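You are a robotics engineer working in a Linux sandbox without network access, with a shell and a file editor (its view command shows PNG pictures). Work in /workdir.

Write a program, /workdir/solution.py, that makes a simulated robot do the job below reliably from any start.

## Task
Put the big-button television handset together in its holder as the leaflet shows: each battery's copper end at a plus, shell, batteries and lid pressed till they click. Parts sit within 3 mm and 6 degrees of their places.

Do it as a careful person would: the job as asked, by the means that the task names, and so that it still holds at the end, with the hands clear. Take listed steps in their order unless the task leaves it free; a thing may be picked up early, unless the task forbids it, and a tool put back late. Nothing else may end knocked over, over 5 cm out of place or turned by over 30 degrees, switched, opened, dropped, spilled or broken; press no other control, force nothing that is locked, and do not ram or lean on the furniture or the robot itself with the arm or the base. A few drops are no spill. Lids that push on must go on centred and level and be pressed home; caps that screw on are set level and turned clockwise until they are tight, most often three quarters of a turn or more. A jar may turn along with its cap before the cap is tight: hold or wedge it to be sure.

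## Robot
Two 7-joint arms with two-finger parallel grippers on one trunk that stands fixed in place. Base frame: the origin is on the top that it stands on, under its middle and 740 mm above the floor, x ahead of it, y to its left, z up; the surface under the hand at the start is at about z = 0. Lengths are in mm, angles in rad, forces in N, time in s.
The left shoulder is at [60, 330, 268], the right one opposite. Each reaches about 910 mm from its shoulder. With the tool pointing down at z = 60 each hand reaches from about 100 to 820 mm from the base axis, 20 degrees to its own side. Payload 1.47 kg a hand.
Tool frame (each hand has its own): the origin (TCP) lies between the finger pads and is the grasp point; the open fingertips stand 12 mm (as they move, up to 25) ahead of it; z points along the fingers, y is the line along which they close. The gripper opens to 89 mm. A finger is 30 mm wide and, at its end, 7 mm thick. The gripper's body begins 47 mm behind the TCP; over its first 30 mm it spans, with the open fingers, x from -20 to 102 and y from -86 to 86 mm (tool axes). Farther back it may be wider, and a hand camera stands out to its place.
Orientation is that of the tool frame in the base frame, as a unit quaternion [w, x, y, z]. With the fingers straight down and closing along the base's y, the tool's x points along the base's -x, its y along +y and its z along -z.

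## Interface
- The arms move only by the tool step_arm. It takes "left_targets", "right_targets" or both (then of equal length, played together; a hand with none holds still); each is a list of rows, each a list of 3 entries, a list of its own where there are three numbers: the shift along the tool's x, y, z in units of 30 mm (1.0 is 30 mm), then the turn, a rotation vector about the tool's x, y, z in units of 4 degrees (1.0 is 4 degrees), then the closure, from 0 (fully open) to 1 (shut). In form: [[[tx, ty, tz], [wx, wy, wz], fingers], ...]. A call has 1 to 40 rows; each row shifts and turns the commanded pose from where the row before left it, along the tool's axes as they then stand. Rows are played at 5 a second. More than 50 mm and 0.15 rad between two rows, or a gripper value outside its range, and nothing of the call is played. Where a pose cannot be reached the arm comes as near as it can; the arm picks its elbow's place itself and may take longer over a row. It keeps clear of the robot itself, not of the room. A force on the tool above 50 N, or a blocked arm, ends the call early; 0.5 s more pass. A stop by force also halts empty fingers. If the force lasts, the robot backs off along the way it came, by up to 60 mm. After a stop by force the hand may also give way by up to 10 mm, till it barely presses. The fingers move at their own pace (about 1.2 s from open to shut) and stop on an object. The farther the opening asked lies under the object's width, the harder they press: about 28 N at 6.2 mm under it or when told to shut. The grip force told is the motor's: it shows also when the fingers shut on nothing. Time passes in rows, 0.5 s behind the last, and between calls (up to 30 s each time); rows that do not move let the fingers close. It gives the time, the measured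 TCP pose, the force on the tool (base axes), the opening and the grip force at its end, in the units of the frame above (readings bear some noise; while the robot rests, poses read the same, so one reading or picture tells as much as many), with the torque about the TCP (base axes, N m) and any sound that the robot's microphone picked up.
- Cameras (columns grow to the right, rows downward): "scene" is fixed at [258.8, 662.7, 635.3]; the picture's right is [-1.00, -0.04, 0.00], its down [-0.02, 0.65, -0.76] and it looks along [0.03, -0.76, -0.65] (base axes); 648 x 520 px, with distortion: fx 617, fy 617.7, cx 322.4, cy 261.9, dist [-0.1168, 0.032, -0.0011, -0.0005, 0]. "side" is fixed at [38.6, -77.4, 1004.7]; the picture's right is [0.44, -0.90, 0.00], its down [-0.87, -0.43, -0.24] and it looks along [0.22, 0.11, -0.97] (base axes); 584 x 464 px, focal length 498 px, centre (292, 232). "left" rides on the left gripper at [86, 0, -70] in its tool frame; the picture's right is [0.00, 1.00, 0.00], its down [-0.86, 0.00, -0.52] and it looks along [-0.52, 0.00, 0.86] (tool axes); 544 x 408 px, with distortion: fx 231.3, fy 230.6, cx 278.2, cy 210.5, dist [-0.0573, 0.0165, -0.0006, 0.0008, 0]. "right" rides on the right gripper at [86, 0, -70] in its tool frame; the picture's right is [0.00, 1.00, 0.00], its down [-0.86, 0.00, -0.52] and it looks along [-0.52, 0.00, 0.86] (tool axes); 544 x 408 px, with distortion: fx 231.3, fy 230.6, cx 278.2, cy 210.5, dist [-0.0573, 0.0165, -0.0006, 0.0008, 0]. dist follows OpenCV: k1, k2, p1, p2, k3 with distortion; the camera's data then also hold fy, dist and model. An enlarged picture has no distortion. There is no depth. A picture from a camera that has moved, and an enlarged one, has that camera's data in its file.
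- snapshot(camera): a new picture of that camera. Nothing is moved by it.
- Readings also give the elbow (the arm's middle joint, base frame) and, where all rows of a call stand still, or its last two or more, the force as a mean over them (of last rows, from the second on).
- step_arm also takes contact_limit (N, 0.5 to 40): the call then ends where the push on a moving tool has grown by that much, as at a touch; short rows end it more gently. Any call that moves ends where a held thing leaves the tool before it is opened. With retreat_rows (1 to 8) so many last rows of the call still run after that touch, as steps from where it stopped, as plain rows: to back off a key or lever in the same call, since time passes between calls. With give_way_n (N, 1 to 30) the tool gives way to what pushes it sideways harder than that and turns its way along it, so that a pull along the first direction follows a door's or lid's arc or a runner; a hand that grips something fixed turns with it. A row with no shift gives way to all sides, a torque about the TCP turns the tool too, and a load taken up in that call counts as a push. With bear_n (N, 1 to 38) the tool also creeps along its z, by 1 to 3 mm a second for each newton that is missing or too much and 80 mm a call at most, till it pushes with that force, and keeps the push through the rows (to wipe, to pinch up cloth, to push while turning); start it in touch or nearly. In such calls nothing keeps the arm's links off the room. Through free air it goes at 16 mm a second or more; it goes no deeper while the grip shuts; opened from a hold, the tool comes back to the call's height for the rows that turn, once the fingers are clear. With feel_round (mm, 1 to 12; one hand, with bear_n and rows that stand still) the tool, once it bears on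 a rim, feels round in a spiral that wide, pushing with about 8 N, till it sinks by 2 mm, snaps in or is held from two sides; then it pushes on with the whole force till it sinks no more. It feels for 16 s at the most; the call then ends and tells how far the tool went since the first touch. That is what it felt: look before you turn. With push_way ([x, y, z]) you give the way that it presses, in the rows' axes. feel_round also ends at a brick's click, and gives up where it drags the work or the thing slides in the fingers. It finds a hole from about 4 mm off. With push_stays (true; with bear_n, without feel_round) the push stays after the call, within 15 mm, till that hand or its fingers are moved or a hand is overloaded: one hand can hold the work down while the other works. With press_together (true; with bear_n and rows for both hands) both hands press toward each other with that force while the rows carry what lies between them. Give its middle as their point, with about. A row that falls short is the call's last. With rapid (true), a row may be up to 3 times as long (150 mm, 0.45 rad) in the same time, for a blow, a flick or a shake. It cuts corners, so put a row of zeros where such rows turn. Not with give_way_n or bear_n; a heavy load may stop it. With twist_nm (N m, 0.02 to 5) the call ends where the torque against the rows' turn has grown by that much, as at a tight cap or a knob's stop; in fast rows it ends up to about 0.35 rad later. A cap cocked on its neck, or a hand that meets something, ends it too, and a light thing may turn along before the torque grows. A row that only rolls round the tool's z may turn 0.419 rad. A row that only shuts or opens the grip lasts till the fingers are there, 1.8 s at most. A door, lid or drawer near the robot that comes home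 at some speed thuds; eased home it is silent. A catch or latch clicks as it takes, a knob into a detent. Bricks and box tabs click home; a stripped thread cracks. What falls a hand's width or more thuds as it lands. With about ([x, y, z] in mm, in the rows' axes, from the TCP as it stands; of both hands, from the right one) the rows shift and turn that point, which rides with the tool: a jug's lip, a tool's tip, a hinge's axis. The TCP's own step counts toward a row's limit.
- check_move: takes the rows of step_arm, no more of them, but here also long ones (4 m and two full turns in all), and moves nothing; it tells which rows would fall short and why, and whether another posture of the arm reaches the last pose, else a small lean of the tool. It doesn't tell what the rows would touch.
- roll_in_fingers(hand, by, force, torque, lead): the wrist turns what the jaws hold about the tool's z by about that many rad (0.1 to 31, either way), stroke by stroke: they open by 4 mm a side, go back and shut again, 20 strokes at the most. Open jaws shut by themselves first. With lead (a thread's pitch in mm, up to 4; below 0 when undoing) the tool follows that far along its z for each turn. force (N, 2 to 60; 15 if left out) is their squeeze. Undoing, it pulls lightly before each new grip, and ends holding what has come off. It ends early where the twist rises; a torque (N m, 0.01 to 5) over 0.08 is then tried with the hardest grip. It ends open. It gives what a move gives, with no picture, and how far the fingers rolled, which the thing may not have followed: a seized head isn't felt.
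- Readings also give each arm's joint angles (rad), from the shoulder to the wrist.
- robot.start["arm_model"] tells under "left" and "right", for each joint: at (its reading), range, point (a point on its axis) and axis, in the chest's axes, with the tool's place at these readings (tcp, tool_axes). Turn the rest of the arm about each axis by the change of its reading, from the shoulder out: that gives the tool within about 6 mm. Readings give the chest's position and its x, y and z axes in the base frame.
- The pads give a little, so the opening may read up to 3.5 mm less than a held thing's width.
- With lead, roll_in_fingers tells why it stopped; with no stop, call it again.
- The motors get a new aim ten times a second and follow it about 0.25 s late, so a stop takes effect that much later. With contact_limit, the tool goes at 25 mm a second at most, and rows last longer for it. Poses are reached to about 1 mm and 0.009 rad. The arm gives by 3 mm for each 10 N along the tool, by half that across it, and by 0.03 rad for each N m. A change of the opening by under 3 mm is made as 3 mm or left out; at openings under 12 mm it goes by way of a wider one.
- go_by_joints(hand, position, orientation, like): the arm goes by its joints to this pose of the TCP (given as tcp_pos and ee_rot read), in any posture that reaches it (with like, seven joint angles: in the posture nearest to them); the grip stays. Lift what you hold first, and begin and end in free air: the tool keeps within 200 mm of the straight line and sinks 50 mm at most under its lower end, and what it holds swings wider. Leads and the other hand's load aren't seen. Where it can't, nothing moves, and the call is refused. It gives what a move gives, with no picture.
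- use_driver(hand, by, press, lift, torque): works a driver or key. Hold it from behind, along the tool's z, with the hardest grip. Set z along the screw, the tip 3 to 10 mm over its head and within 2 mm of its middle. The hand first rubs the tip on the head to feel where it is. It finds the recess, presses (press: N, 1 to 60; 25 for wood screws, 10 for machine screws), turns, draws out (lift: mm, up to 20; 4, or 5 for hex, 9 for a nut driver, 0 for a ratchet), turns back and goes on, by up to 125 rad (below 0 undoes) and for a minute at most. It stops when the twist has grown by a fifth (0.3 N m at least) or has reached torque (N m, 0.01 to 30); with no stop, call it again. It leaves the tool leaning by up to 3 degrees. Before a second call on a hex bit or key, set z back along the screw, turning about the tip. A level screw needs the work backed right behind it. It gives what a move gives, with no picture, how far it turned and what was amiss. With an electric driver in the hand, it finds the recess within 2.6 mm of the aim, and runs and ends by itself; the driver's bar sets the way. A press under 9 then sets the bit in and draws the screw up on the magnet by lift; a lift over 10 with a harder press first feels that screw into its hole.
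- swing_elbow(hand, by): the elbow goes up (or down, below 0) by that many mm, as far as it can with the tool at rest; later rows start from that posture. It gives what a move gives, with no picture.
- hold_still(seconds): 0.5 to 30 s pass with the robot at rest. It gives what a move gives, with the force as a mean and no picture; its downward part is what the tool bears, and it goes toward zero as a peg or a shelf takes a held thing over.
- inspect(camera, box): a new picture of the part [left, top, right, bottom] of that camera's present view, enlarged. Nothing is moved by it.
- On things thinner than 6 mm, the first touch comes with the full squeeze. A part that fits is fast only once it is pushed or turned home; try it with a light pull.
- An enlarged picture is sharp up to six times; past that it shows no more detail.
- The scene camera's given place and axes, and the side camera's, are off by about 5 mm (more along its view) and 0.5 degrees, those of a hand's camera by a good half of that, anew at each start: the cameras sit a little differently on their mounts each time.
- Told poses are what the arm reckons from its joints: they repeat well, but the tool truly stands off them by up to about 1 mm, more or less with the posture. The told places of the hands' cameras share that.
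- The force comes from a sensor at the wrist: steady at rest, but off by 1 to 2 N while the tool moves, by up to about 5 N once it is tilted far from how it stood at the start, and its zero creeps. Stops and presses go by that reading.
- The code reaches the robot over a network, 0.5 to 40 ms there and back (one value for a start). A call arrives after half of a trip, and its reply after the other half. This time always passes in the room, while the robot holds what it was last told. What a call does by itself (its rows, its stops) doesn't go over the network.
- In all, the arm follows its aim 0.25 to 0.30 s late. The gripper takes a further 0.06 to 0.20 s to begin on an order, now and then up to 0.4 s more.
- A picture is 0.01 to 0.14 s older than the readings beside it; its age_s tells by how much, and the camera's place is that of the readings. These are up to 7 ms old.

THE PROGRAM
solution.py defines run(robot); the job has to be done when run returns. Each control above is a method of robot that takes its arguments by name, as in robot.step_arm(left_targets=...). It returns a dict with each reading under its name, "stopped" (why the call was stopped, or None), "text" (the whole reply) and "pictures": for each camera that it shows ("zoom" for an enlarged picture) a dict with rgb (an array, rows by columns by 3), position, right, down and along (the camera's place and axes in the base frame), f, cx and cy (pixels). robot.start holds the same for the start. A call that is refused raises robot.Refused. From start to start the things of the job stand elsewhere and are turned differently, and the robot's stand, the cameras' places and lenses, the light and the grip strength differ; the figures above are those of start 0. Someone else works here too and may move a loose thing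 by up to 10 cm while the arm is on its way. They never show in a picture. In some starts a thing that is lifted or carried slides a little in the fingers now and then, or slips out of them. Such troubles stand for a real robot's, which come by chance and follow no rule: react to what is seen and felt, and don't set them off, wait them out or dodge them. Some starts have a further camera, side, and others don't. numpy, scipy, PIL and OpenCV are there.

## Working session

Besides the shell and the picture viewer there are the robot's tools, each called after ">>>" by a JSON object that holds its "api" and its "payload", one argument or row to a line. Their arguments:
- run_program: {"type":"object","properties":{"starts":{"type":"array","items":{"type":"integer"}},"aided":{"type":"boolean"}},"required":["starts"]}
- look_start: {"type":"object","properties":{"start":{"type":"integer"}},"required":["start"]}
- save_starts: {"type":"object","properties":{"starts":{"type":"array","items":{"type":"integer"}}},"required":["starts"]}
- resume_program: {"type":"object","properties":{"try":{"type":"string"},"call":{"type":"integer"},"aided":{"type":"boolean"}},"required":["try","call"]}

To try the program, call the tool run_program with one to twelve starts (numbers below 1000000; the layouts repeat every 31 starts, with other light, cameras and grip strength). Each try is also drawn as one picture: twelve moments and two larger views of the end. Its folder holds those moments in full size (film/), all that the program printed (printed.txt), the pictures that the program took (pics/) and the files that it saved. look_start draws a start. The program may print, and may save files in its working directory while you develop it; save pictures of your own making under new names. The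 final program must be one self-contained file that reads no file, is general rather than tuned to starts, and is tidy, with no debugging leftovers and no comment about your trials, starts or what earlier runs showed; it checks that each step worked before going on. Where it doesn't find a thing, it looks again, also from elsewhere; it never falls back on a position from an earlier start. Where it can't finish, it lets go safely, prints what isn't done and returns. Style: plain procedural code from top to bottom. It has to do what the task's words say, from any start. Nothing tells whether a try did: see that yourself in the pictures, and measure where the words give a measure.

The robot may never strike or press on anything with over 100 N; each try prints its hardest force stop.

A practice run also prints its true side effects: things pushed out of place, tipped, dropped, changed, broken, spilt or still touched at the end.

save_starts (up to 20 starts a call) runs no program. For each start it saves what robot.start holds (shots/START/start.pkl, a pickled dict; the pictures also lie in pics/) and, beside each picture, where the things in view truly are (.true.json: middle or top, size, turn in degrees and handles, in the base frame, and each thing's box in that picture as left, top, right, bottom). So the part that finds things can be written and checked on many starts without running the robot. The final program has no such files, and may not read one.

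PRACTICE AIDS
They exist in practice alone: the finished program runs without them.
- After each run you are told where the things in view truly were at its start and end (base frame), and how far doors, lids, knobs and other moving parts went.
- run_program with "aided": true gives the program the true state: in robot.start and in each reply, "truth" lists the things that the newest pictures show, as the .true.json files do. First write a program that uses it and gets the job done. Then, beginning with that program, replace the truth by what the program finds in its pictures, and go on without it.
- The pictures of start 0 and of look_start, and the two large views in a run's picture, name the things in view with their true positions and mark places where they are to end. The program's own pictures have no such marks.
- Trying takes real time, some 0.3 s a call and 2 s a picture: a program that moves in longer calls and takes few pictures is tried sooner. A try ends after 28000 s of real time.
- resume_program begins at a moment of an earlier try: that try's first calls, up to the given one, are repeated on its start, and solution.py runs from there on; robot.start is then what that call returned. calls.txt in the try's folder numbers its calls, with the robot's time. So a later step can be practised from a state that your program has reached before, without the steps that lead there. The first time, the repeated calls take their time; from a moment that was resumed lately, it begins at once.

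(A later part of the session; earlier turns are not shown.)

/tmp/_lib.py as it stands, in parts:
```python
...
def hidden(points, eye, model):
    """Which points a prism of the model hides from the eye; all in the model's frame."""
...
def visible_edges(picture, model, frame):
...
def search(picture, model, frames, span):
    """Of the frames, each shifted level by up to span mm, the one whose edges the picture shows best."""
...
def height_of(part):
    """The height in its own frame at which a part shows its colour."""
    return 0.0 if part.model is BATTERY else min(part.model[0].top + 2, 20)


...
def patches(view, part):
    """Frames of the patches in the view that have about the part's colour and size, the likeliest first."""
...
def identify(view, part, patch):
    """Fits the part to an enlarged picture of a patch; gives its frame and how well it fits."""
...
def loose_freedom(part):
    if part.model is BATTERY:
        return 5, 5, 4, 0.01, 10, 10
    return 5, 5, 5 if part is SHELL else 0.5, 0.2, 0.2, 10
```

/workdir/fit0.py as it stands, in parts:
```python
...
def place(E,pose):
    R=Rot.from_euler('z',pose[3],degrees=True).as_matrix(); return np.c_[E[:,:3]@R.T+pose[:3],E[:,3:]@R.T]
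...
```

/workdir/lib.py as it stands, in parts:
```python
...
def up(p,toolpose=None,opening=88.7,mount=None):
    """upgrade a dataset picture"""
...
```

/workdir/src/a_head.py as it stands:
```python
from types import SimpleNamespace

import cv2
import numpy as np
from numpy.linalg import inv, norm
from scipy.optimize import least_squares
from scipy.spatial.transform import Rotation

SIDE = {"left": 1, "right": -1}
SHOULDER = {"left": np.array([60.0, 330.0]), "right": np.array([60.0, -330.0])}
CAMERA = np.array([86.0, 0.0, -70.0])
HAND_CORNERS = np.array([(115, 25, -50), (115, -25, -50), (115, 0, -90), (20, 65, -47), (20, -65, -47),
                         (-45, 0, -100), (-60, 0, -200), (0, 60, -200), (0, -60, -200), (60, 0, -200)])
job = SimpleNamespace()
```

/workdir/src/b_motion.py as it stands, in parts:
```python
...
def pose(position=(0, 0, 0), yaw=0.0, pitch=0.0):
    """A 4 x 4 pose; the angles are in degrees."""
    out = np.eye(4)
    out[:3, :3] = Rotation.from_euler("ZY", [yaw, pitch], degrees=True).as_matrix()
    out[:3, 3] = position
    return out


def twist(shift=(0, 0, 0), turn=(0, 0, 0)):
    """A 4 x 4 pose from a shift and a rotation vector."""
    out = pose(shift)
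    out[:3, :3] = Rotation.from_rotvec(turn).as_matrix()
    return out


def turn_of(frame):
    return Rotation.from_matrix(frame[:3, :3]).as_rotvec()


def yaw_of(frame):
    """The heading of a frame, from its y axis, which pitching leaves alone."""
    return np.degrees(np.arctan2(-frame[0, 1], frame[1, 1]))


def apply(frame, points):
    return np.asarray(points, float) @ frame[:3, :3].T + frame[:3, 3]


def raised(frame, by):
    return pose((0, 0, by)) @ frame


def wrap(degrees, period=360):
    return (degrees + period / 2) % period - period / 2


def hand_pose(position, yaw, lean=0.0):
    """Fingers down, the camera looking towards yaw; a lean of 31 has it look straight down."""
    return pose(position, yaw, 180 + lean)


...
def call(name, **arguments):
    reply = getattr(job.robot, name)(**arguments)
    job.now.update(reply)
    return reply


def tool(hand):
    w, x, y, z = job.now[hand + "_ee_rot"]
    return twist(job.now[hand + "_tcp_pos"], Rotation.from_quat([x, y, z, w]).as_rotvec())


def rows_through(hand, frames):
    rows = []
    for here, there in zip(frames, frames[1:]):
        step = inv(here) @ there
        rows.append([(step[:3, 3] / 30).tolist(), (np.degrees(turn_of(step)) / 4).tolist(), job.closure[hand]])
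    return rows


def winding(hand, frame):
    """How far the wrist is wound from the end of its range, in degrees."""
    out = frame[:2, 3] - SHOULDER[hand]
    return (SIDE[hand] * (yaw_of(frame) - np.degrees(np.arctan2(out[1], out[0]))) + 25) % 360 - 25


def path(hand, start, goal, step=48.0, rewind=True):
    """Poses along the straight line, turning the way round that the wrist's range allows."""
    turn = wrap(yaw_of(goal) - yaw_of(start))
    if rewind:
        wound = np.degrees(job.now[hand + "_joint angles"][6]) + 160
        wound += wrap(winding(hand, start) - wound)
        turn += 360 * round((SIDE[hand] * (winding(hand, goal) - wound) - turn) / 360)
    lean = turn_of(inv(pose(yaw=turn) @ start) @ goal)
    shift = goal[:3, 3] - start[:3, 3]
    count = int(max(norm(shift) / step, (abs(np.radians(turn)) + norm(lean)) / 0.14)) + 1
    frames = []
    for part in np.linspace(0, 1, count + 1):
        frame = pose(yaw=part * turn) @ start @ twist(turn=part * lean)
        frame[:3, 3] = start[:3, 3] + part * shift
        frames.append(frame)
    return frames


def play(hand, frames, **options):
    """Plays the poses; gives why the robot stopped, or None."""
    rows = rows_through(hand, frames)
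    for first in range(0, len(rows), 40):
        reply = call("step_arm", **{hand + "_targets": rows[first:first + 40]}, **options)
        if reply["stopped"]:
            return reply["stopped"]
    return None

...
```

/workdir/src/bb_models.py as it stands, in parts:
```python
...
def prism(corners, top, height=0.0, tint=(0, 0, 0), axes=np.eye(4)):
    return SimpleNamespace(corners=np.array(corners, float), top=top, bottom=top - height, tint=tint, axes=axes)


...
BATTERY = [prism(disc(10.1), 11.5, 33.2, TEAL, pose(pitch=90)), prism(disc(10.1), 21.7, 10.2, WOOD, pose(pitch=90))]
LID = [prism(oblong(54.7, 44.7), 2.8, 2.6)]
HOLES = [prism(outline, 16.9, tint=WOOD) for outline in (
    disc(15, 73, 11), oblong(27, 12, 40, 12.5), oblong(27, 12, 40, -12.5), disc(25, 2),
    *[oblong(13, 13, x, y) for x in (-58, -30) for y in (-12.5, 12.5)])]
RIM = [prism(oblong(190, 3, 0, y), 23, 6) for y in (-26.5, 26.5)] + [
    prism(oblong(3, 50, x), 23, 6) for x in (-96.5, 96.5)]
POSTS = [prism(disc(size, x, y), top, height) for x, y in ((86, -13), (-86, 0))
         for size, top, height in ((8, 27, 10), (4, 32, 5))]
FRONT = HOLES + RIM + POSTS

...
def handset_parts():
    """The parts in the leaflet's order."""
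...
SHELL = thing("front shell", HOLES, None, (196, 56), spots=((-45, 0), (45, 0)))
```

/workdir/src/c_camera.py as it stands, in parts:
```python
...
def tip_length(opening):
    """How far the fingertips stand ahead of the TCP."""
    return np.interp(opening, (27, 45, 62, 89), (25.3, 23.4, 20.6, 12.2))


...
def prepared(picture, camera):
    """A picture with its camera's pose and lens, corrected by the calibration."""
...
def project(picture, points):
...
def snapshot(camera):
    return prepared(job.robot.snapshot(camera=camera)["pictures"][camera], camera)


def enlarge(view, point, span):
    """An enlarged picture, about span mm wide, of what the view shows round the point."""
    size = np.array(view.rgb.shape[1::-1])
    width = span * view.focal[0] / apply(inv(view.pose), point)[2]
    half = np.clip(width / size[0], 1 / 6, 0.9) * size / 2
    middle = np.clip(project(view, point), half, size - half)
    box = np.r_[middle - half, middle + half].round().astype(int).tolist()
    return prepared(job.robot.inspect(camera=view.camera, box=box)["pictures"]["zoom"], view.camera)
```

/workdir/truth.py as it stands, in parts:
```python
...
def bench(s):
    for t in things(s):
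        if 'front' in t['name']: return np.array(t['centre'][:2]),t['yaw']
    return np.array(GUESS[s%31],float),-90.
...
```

```bash
cd /workdir && python - <<'EOF'
s=open('src/b_motion.py').read()
i=s.index('def rows_through'); 
s=s[:i]+'''def rows_through(hand, frames):
    rows = []
    for here, there in zip(frames, frames[1:]):
        step = inv(here) @ there
        rows.append([(step[:3, 3] / 30).tolist(), (np.degrees(turn_of(step)) / 4).tolist(), job.closure[hand]])
    return rows


def winding(hand, frame):
    """How far the wrist is wound from the end of its range, in degrees."""
    out = frame[:2, 3] - SHOULDER[hand]
    return (SIDE[hand] * (yaw_of(frame) - np.degrees(np.arctan2(out[1], out[0]))) + 25) % 360 - 25


def line(start, goal, step, about=0.0):
    """The poses after start on the straight line to goal; it turns the way round that is nearer to about."""
    turn = about + wrap(yaw_of(goal) - yaw_of(start) - about)
    lean = turn_of(inv(pose(yaw=turn) @ start) @ goal)
    shift = goal[:3, 3] - start[:3, 3]
    count = int(max(norm(shift) / step, (abs(np.radians(turn)) + norm(lean)) / 0.14)) + 1
    frames = []
    for part in np.arange(1, count + 1) / count:
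        frames.append(pose(yaw=part * turn) @ start @ twist(turn=part * lean))
        frames[-1][:3, 3] = start[:3, 3] + part * shift
    return frames


def path(hand, goals):
    """The poses from where the hand is by way of the goals, turning as the wrist's range allows."""
    frames = [tool(hand)]
    wound = np.degrees(job.now[hand + "_joint angles"][6]) + 160
    for goal in goals:
        frames += line(frames[-1], goal, 48, SIDE[hand] * (winding(hand, goal) - wound))
        wound = winding(hand, goal)
    return frames


def play(hand, frames, **options):
    """Plays the poses; gives why the robot stopped, or None."""
    rows = rows_through(hand, frames)
    for first in range(0, len(rows), 40):
        reply = call("step_arm", **{hand + "_targets": rows[first:first + 40]}, **options)
        if reply["stopped"]:
            return reply["stopped"]
    return None


def strain(hand, frame):
    """How unwelcome a hand pose is: 0 is easy, and above 100 it is hardly to be had."""
    wrist = apply(frame, (0, 0, -245))
    reach = norm(wrist[:2] - SHOULDER[hand])
    stretch = np.hypot(reach - 76, wrist[2] - 268) + 76
    cramped = 260 + 0.35 * max(frame[2, 3] - 30, 0) - reach
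    cost = max(cramped, 0) + max(stretch - 620, 0) + 0.3 * max(abs(winding(hand, frame) - 140) - 110, 0)
    if job.bench is not None:
        x, y, z = apply(inv(job.bench) @ frame, HAND_CORNERS).T
        leaflet = np.minimum(y - 135 - 0.65 * z, 320 - abs(x))
        router = np.minimum(np.minimum(y - 125, x - 245), 180 - z)
        cost += 4 * max(leaflet.max(), router.max(), y.max() - 310, 0)
    return cost


def effort(hand, frame):
    """The strain of a pose, plus a little for the turn that leads there."""
    return strain(hand, frame) + 0.05 * abs(winding(hand, frame) - winding(hand, tool(hand)))


def go(hand, goal, height=0.0):
    """Takes the hand to the goal by the way of least strain, crossing with the TCP at that height or more."""
    here = tool(hand)
    start, end = raised(here, max(height - here[2, 3], 0)), raised(goal, max(height - goal[2, 3], 0))
    ways = [[]]
    spots = [start[:3, 3], end[:3, 3]]
    if job.bench is not None:
        spots.append(apply(job.bench, (0, -40, max(start[2, 3], end[2, 3]))))
    for spot in spots:
        ways.append([pose(spot - frame[:3, 3]) @ frame for frame in (start, end)])
    paths = []
    for way in ways:
        goals = [start, *way, end, goal]
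        paths.append(path(hand, [b for a, b in zip([here] + goals, goals) if not np.allclose(a, b)]))
    frames = min(paths, key=lambda frames: max(strain(hand, frame) for frame in frames) + 0.3 * len(frames))
    stopped = play(hand, frames + frames[-1:])
    return not stopped and norm(tool(hand)[:3, 3] - goal[:3, 3]) < 4


def align(hand, goal):
    """Corrects the hand's pose in small steps."""
    for _ in range(5):
        error = inv(goal) @ tool(hand)
        if norm(error[:2, 3]) < 0.25 and abs(error[2, 3]) < 0.7 and norm(turn_of(error)) < 0.005:
            break
        play(hand, [tool(hand), *line(tool(hand), goal, 10), goal])


def creep(hand, goal, limit=4.0):
    """Moves gently towards the goal, up to the first touch; gives how far above it the hand ends."""
    play(hand, [tool(hand), *line(tool(hand), goal, 2.0), goal], contact_limit=limit)
    return tool(hand)[2, 3] - goal[2, 3]


def lift(hand, by):
    here = tool(hand)
    play(hand, [here, *line(here, raised(here, by), 12)])


def set_opening(hand, opening):
    job.closure[hand] = float(np.clip(1 - opening / 89, 0, 1))
    play(hand, [tool(hand)] * 2)


def viewpoint(point, distance, yaw, lean=0.0, sight=(-0.3, 0, 0.954)):
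    """The hand pose that shows the point along that line of sight, given in the tool's axes."""
    frame = hand_pose((0, 0, 0), yaw, lean)
    frame[:3, 3] = point - apply(frame, CAMERA + distance * np.array(sight) / norm(sight))
    return frame


def park(hand):
    """Takes a hand up and out of the other's way."""
    spots = [hand_pose((*(SHOULDER[hand] + 370 * pose(yaw=way)[:2, 0]), 300), way + 30 * SIDE[hand])
             for way in range(-75, 76, 15)]
    work = apply(job.bench, (0, -40, 0))[:2]
    spot = min(spots, key=lambda frame: strain(hand, frame) - min(norm(frame[:2, 3] - work), 600))
    if norm(tool(hand)[:3, 3] - spot[:3, 3]) > 20:
        go(hand, spot, 200)
'''
open('src/b_motion.py','w').write(s)
s=open('src/c_camera.py').read()
s=s.replace('''def enlarge(view, point, span):''','''def hand_view(hand):
    """Where a hand's camera looks now, without a new picture."""
    first = job.robot.start["pictures"][hand]
    view = SimpleNamespace(**vars(job.first_views[hand]))
    view.pose = tool(hand) @ job.first_views[hand].on_tool @ job.mount[hand][0]
    return view


def enlarge(view, point, span):''').replace('''    first = job.robot.start["pictures"][hand]
''','')
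open('src/c_camera.py','w').write(s)
s=open('src/bb_models.py').read()
s=s.replace('prism(outline, 16.9,','prism(outline, 16.7,')
open('src/bb_models.py','w').write(s)
EOF
cat > src/f_look.py <<'EOF'


def level(frame):
    return pose((*frame[:2, 3], 0), yaw_of(frame))


def search_views():
    """Views in which to look for the holder: those of the start, then new ones from high up."""
    yield from [job.first_views[name] for name in ("scene", "right", "left", "side") if name in job.first_views]
    for way in (-45, 0, 45):
        for hand in SIDE:
            yaw = way * SIDE[hand]
            go(hand, hand_pose((*(SHOULDER[hand] + 380 * pose(yaw=yaw)[:2, 0]), 330), yaw), 330)
            yield snapshot(hand)
            yield snapshot("scene")


def shell_in(view):
    """The front shell's frame as the view shows it, or None."""
    for patch in patches(view, SHELL)[:3]:
        frame, share = identify(view, SHELL, patch)
        if share > 0.5:
            return frame
    return None


def find_holder():
    for view in search_views():
        frame = shell_in(view)
        if frame is not None:
            job.bench = level(frame)
            return
    raise Unfinished("the front shell was not found")


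def close_ups(hand, part, frame):
    """Enlarged pictures of a part that is taken to be at that frame."""
    span = 110 if len(part.spots) > 1 else part.patch[0] + 40
    return [enlarge(hand_view(hand), apply(frame, (*spot, height_of(part))), span) for spot in part.spots]


def shell_model():
    """What there is to see of the front shell."""
    return [hole for hole, part in zip(HOLES, job.parts) if not part.seated] + RIM + POSTS


def calibrate(hand):
    """Finds how the hand's camera really sits, and the shell's true place, from views of the shell."""
    job.mount[hand] = (np.eye(4), 1.0)
    model, middle = shell_model(), pose((0, 0, 17))
    out = job.bench[:2, 3] - SHOULDER[hand]
    shots = []
    for wound, distance, sight in ((40, 260, (-0.3, 0, 1)), (100, 170, (-0.6, 0.35, 1)), (200, 170, (-0.5, -0.3, 1)),
                                   (150, 220, (-0.2, 0.3, 1))):
        yaw = np.degrees(np.arctan2(out[1], out[0])) + SIDE[hand] * wound
        views = [viewpoint(apply(job.bench, (0, 0, 17)), distance, yaw + turn, 0, sight)
                 for turn in (0, 15, -15, 30, -30, 45, -45)]
        go(hand, min(views, key=lambda frame: max(strain(hand, frame), 10)), 100)
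        if not shots and len(job.mount) == 1:
            seen = shell_in(snapshot(hand))
            job.bench = job.bench if seen is None else level(seen)
        pictures = close_ups(hand, SHELL, job.bench)
        frame = search(pictures[0], model, [job.bench], 8)
        frame, share = fit(pictures, model, frame, (5, 5, 5, 1, 1, 2), 2.5)
        if share > 0.5:
            shots.append((pictures, frame))
    if len(shots) < 2:
        raise Unfinished(f"the {hand} camera does not show the front shell")

    def misfit(x):
        errors = [x / (3, 3, 4, 0.4, 0.4, 0.4, 0.5, 50, 50, 0.7, 50)]
        for pictures, frame in shots:
            seen = inv(pictures[0].pose) @ frame @ middle
            seen[2, 3] *= 1 + x[6] / 100
            error = inv(job.bench @ pose(x[7:10], x[10]) @ middle) @ pictures[0].pose @ twist(
                x[:3], np.radians(x[3:6])) @ seen
            errors += [error[:3, 3] / 0.2, np.degrees(turn_of(error)) / (0.2, 0.2, 0.06)]
        return np.concatenate(errors)

    job.bench = level(job.bench)
    x = least_squares(misfit, np.zeros(11)).x
    job.mount[hand] = (twist(x[:3], np.radians(x[3:6])), 1 + x[6] / 100)
    job.bench = job.bench @ pose(x[7:10], x[10])


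def use(hand):
    """Makes this the working hand."""
    if hand != job.hand:
        park("left" if hand == "right" else "right")
        job.hand = hand
    if hand not in job.mount:
        calibrate(hand)


def note_parts(view):
    """Notes the places of those missing parts that the view shows."""
    for part in job.parts:
        if part.seated or part.place is not None:
            continue
        taken = [other.place[:2, 3] for other in job.parts if other.place is not None and other.model is part.model]
        free = [patch for patch in patches(view, part) if all(norm(patch[:2, 3] - spot) > 20 for spot in taken)
                and (abs(apply(inv(job.bench), patch[:3, 3])[:2]) > (111, 41)).any()]
        for patch in free[:4]:
            frame, share = identify(view, part, patch)
            if share > 0.6:
                part.place = frame
                break


def look_for(part):
    """Looks over the table, from one place after another, till the part shows."""
    hand = job.hand
    for spot in ((0, -120), (0, 60), (-190, -20), (190, -60), (-170, -170), (60, -220), (-200, 130), (0, 0)):
        point = apply(job.bench, (*spot, 0))
        views = [viewpoint(point, 340, yaw_of(job.bench) + turn, lean) for turn in range(0, 360, 30) for lean in (15, 0)]
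        view = min(views, key=lambda frame: effort(hand, frame) + 10 * abs(np.cos(np.radians(yaw_of(frame) - yaw_of(job.bench)))))
        if strain(hand, view) < 60:
            job.closure[hand] = 0.0
            go(hand, view, 100)
            note_parts(snapshot(hand))
            if part.place is not None:
                return
    raise Unfinished(f"the {part.name} was not found")
EOF
cat > src/g_work.py <<'EOF'

# ---------------------------------------------------------------- taking parts and putting them in

def grasp_pose(part, turn):
    """The hand's pose for taking a part, turned that far against it."""
    height = part.tips + tip_length(part.widths[turn % 180])
    return hand_pose(part.place[:3, 3] + (0, 0, height), yaw_of(part.place) + turn)


def crowding(part, turn):
    """The share of the open fingers' footprint that other things stand in."""
    half = part.widths[turn % 180] / 2
    points = apply(grasp_pose(part, turn), [(x, side * (half + y), tip_length(2 * half) + 1)
                                            for x in np.linspace(-18, 18, 9) for side in (-1, 1) for y in (4, 9, 14, 19)])
    things = [(other.model, other.place) for other in job.parts if other is not part and other.place is not None]
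    blocked = np.zeros(len(points), bool)
    for model, frame in things + [(HOLDER, job.bench)]:
        blocked |= hidden(apply(inv(frame), points), np.array([0, 0, 1e5]), model)
    return blocked.mean()


def plan(part):
    """The best hand, turn against the part and seat, the last in the shell's frame."""
    options = []
    for turn in [turn + half for turn in part.widths for half in (0, 180)]:
        grasp = grasp_pose(part, turn)
        crowded = crowding(part, turn)
        for seat in [part.seat @ pose(yaw=way) for way in range(0, 360, part.symmetry)]:
            end = job.bench @ seat @ inv(pose(part.place[:3, 3], yaw_of(part.place))) @ grasp
            for hand in SIDE:
                cost = (effort(hand, grasp) + strain(hand, end) + 500 * crowded + 40 * (hand != job.hand)
                        + 0.08 * abs(winding(hand, grasp) - winding(hand, end)))
                options.append((cost, hand, turn, seat))
    return min(options, key=lambda option: option[0])[1:]


def crossing_height():
    """A TCP height at which the fingers and what they hold pass over everything on the table."""
    return 95 if job.parts[9].seated else 85


def in_hand(part, held, span=0.0):
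    """Looks at the held part; gives its frame in the tool's axes and how well it fits."""
    here = tool(job.hand)
    frame = here @ held
    pictures = close_ups(job.hand, part, frame)
    if span:
        frame = search(pictures[0], part.model, [frame], span)
    frame, share = fit(pictures, part.model, frame, (3, 3, 0.1, 0.3, 0.3, 3) if part.model is not BATTERY else (3, 3, .3, .01, 3, 3))
    return inv(here) @ frame, share


def pick_up(part):
    """Finds a part and takes it; gives its frame in the tool's axes and its seat, or None."""
    if part.place is None:
        look_for(part)
    hand, turn, seat = plan(part)
    use(hand)
    width = part.widths[turn % 180]
    job.closure[hand] = 1 - (width + 14) / 89
    go(hand, raised(grasp_pose(part, turn), 35), crossing_height())
    pictures = close_ups(hand, part, part.place)
    frame = search(pictures[0], part.model, [part.place @ pose(yaw=skew) for skew in (-3, 0, 3)], 7)
    part.place, share = fit(pictures, part.model, frame, loose_freedom(part), 2)
    if share < 0.5:
        part.place = None
        return None
    grasp = grasp_pose(part, turn)
    play(hand, [tool(hand), *line(tool(hand), raised(grasp, 16), 10)])
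    if creep(hand, grasp) > 1.2:
        lift(hand, 30)
        return None
    held = inv(tool(hand)) @ part.place
    set_opening(hand, 0)
    held, share = in_hand(part, held, 2)
    if abs(job.now[hand + "_opening"] - width + 1) > 3.5 or share < 0.4:
        set_opening(hand, width + 14)
        lift(hand, 30)
        return None
    return held, seat


def put_in(part, held, seat):
    hand = job.hand
    go(hand, raised(job.bench @ seat, 10) @ inv(held), crossing_height())
    for attempt in range(3):
        held, share = in_hand(part, held, 2)
        pictures = [enlarge(hand_view(hand), apply(job.bench @ seat, (0, 0, 6)), 130)]
        for picture in pictures:
            picture.in_front += [(part.model, tool(hand) @ held)] + [
                (other.model, job.bench @ other.seat) for other in job.parts if other.seated]
        shell, share = fit(pictures, shell_model(), job.bench, (1, 1, 0.1, 0.02, 0.02, 0.2), 1.2)
        goal = shell @ seat @ inv(held)
        align(hand, raised(goal, 8))
        if creep(hand, raised(goal, 3.2)) < 1.2:
            break
        lift(hand, 4)
    set_opening(hand, job.now[hand + "_opening"] + 8)
    lift(hand, 25)
    pictures = close_ups(hand, part, shell @ seat)
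    frame, share = fit(pictures, part.model, shell @ seat, (2, 2, 0.1, 0.3, 0.3, 3))
    print(part.name, 'seated', (inv(shell @ seat) @ frame)[:3, 3].round(2), round(yaw_of(inv(shell @ seat) @ frame), 1), round(share, 2))
    part.seated = True
    part.place = None
    return True
EOF
cat > src/h_main.py <<'EOF'


def begin(robot):
    job.robot, job.now = robot, dict(robot.start)
    job.mount, job.closure, job.bench, job.hand = {}, {"left": 0.0, "right": 0.0}, None, None
    job.parts = handset_parts()
    job.first_views = {name: prepared(picture, name) for name, picture in robot.start["pictures"].items()}
    for hand in SIDE:
        job.first_views[hand].on_tool = inv(tool(hand)) @ job.first_views[hand].pose


def assemble(part):
    for attempt in range(5):
        taken = pick_up(part)
        if taken and put_in(part, *taken):
            return
    raise Unfinished(f"the {part.name} would not go in")


def run(robot):
    begin(robot)
    find_holder()
    use(min(SIDE, key=lambda hand: norm(job.bench[:2, 3] - SHOULDER[hand])))
    for part in job.parts[:8]:
        assemble(part)
EOF
cat >> src/a_head.py <<'EOF'


class Unfinished(Exception):
    """The job cannot go on."""

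EOF
sed -i 's/^FRONT = HOLES + RIM + POSTS/HOLDER = [prism(oblong(222, 82), 23, 23)]/' src/bb_models.py
mv src/x_collect.py old_collect.py
cat > src/x_debug.py <<'EOF'

# ======== development only
import pickle,time,sys,copy
np.set_printoptions(precision=2,suppress=True,linewidth=170)
_log=open('log.txt','w'); _n=[0]; _calls=[0]
def log(*a): print(f"[{_calls[0]} {job.now['time_s']:.0f}s]",*a,file=_log,flush=True)
def fs(f):
    return f"({f[0,3]:.2f},{f[1,3]:.2f},{f[2,3]:.2f} y{yaw_of(f):.2f} t{np.degrees(np.arcsin(f[2,0])):.1f},{np.degrees(np.arcsin(f[2,1])):.1f})"
def fb(f): return fs(f if job.bench is None else inv(job.bench)@f)
_fit=fit
def fit(pictures,model,frame,freedom,reach=1.5):
    f,sh=_fit(pictures,model,frame,freedom,reach); _n[0]+=1
    name=next((k for k,v in globals().items() if v is model),'shell')
    log(f'fit#{_n[0]}',sys._getframe(1).f_code.co_name,name,f'{sh:.2f}',fb(f),'d',fs(inv(frame)@f))
    ims=[]
    for p in pictures:
        im=(np.clip(p.rgb[:,:,::-1]/255*1.3,0,1)**0.7*255).astype(np.uint8).copy()
        pts=visible_edges(p,model,f)[0]
        for u in project(p,apply(f,pts)): cv2.circle(im,tuple(np.round(u*4).astype(int).tolist()),3,(0,255,255),-1,cv2.LINE_AA,2)
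        ims.append(im)
    cv2.imwrite(f'fit{_n[0]:03d}.jpg',np.hstack(ims))
    return f,sh
class _Robot:
    def __init__(s,r): s.r=r; s.start=r.start; s.Refused=r.Refused
    def __getattr__(s,k):
        def f(**a):
            r=getattr(s.r,k)(**a); _calls[0]+=1
            if k not in('inspect','snapshot','check_move'):
                h=a.get('hand') or ('left' if 'left_targets' in a else 'right' if 'right_targets' in a else job.hand); job.now.update(r)
                o={x:y for x,y in a.items() if 'targets' not in x}
                ex={x:y for x,y in r.items() if not x.startswith(('left_','right_','chest')) and x not in('text','pictures','time_s','stopped','truth')}
                fr=sys._getframe(1); names=[]
                while fr and len(names)<5: names.append(fr.f_code.co_name); fr=fr.f_back
                log(k[:4],h[0],'/'.join(n for n in names if n not in('call','play','w'))[:24],len(a.get(h+'_targets',[])),fb(tool(h)),'F',np.round(r[h+'_force'],1),'o',r[h+'_opening'],o or '',r['stopped'] or '',ex or '')
            return r
        return f
def _wrap(name):
    g=globals()[name]
    def w(*a,**k):
        if name=='pick_up': save_state()
        r=g(*a,**k)
        if name=='go' and not r: log('GO FAILED',a[0],fb(a[1]),'at',fb(tool(a[0])),np.round(job.now[a[0]+'_joint angles'],2),job.now[a[0]+'_elbow'],job.now['text'][:300])
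        if name=='calibrate': m=job.mount[a[0]]; log('mount',m[0][:3,3],np.degrees(turn_of(m[0])),round(m[1],4),'bench',fs(job.bench))
        if name=='plan': log('==== plan',a[0].name,r[0],r[1],fb(a[0].place))
        if name=='in_hand': log('held',fs(r[0]))
        if name=='align': log('align err',fs(inv(a[1])@tool(a[0])))
        return r
    globals()[name]=w
def save_state():
    pickle.dump(dict(mount=job.mount,closure=job.closure,bench=job.bench,hand=job.hand,first_views=job.first_views,parts=[{k:getattr(p,k) for k in('place','seated','seat')} for p in job.parts]),open(f'state{_calls[0]:04d}.pkl','wb')) if SAVE else 0
SAVE=False
for _k in('go','calibrate','plan','in_hand','align','pick_up'): _wrap(_k)
_run=run
def run(robot): _run(_Robot(robot))
EOF
cat > mk.sh <<'EOF'
#!/bin/bash
cd /workdir; cat $(ls src/[a-w]*_*.py | LC_ALL=C sort) > clean.py
if [ "$1" = clean ]; then cp clean.py solution.py; else cat clean.py src/x_debug.py $1 > solution.py; fi
python -c "import ast;ast.parse(open('solution.py').read())" && wc -l clean.py
EOF
chmod +x mk.sh; ./mk.sh; sed -i 's/^job.mount=.*/&; job.hand=None/' lib.py
```

```text
806 clean.py
```

>>> {"api": "run_program", "payload": {
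  "starts": [0]
}}

```text
start 0: the program ran to its end; ended at 243 s after 245 calls; force stops 0; side effects: none; picture: runs/009_start0/film.png
truly, at the start (base frame, mm): round button middle [478.0, 65.0, 8.0], turned 172.0 degrees; rocker button middle [356.0, 202.0, 8.0], turned -58.0 degrees; rocker button middle [412.0, 118.0, 8.0], turned 179.0 degrees; big round button middle [332.0, 151.0, 8.0], turned -110.0 degrees; square button middle [454.0, 213.0, 8.0], turned 127.0 degrees; square button middle [253.0, 35.0, 8.0], turned 92.0 degrees; square button middle [239.0, 149.0, 8.0], turned -70.0 degrees; square button middle [251.0, 0.0, 8.0], turned -167.0 degrees; circuit board middle [461.0, -56.0, 17.0], turned -89.0 degrees; handset back shell middle [168.0, -37.0, 10.0], turned -109.0 degrees; copper-ended battery middle [199.0, -187.0, 5.0], turned -44.0 degrees; copper-ended battery middle [237.0, -294.0, 5.0], turned 53.0 degrees; battery lid middle [411.0, -214.0, 18.0], turned -91.0 degrees; handset leaflet middle [614.0, 5.0, 133.0], turned -94.0 degrees; handset front shell middle [355.0, -40.0, 24.0], turned -90.0 degrees; battery rest middle [361.0, -213.0, 9.0], turned -91.0 degrees
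truly, at the end (base frame, mm): round button middle [366.0, -113.0, 19.0], turned -178.0 degrees; rocker button middle [367.0, -80.0, 19.0], turned -90.0 degrees; rocker button middle [343.0, -80.0, 19.0], turned 91.0 degrees; big round button middle [355.0, -42.0, 19.0], turned -91.0 degrees; square button middle [368.0, -10.0, 19.0], turned 90.0 degrees; square button middle [343.0, -10.0, 19.0], turned 89.0 degrees; square button middle [369.0, 18.0, 22.0], turned -90.0 degrees; square button middle [343.0, 18.0, 19.0], turned -179.0 degrees; circuit board middle [461.0, -56.0, 17.0], turned -89.0 degrees; handset back shell middle [168.0, -37.0, 10.0], turned -109.0 degrees; copper-ended battery middle [199.0, -187.0, 5.0], turned -44.0 degrees; copper-ended battery middle [237.0, -294.0, 5.0], turned 53.0 degrees; battery lid middle [411.0, -214.0, 18.0], turned -91.0 degrees; handset front shell middle [355.0, -40.0, 24.0], turned -90.0 degrees; battery rest middle [361.0, -213.0, 9.0], turned -91.0 degrees; handset leaflet middle [614.0, 5.0, 133.0], turned -94.0 degrees
round button seated [1.01 0.94 0.01] 0.6 0.88
first rocker seated [-0.26  0.67  0.01] -0.1 0.81
second rocker seated [0.72 0.06 0.  ] 0.7 0.83
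big button seated [-0.05  0.07  0.01] -0.5 0.85
orange button seated [0.01 0.31 0.01] -0.1 0.9
green button seated [0.24 0.05 0.01] -0.6 0.89
yellow button seated [ 0.37 -1.12  0.01] 0.5 0.39
blue button seated [ 0.63 -0.49  0.01] 0.9 0.9
```

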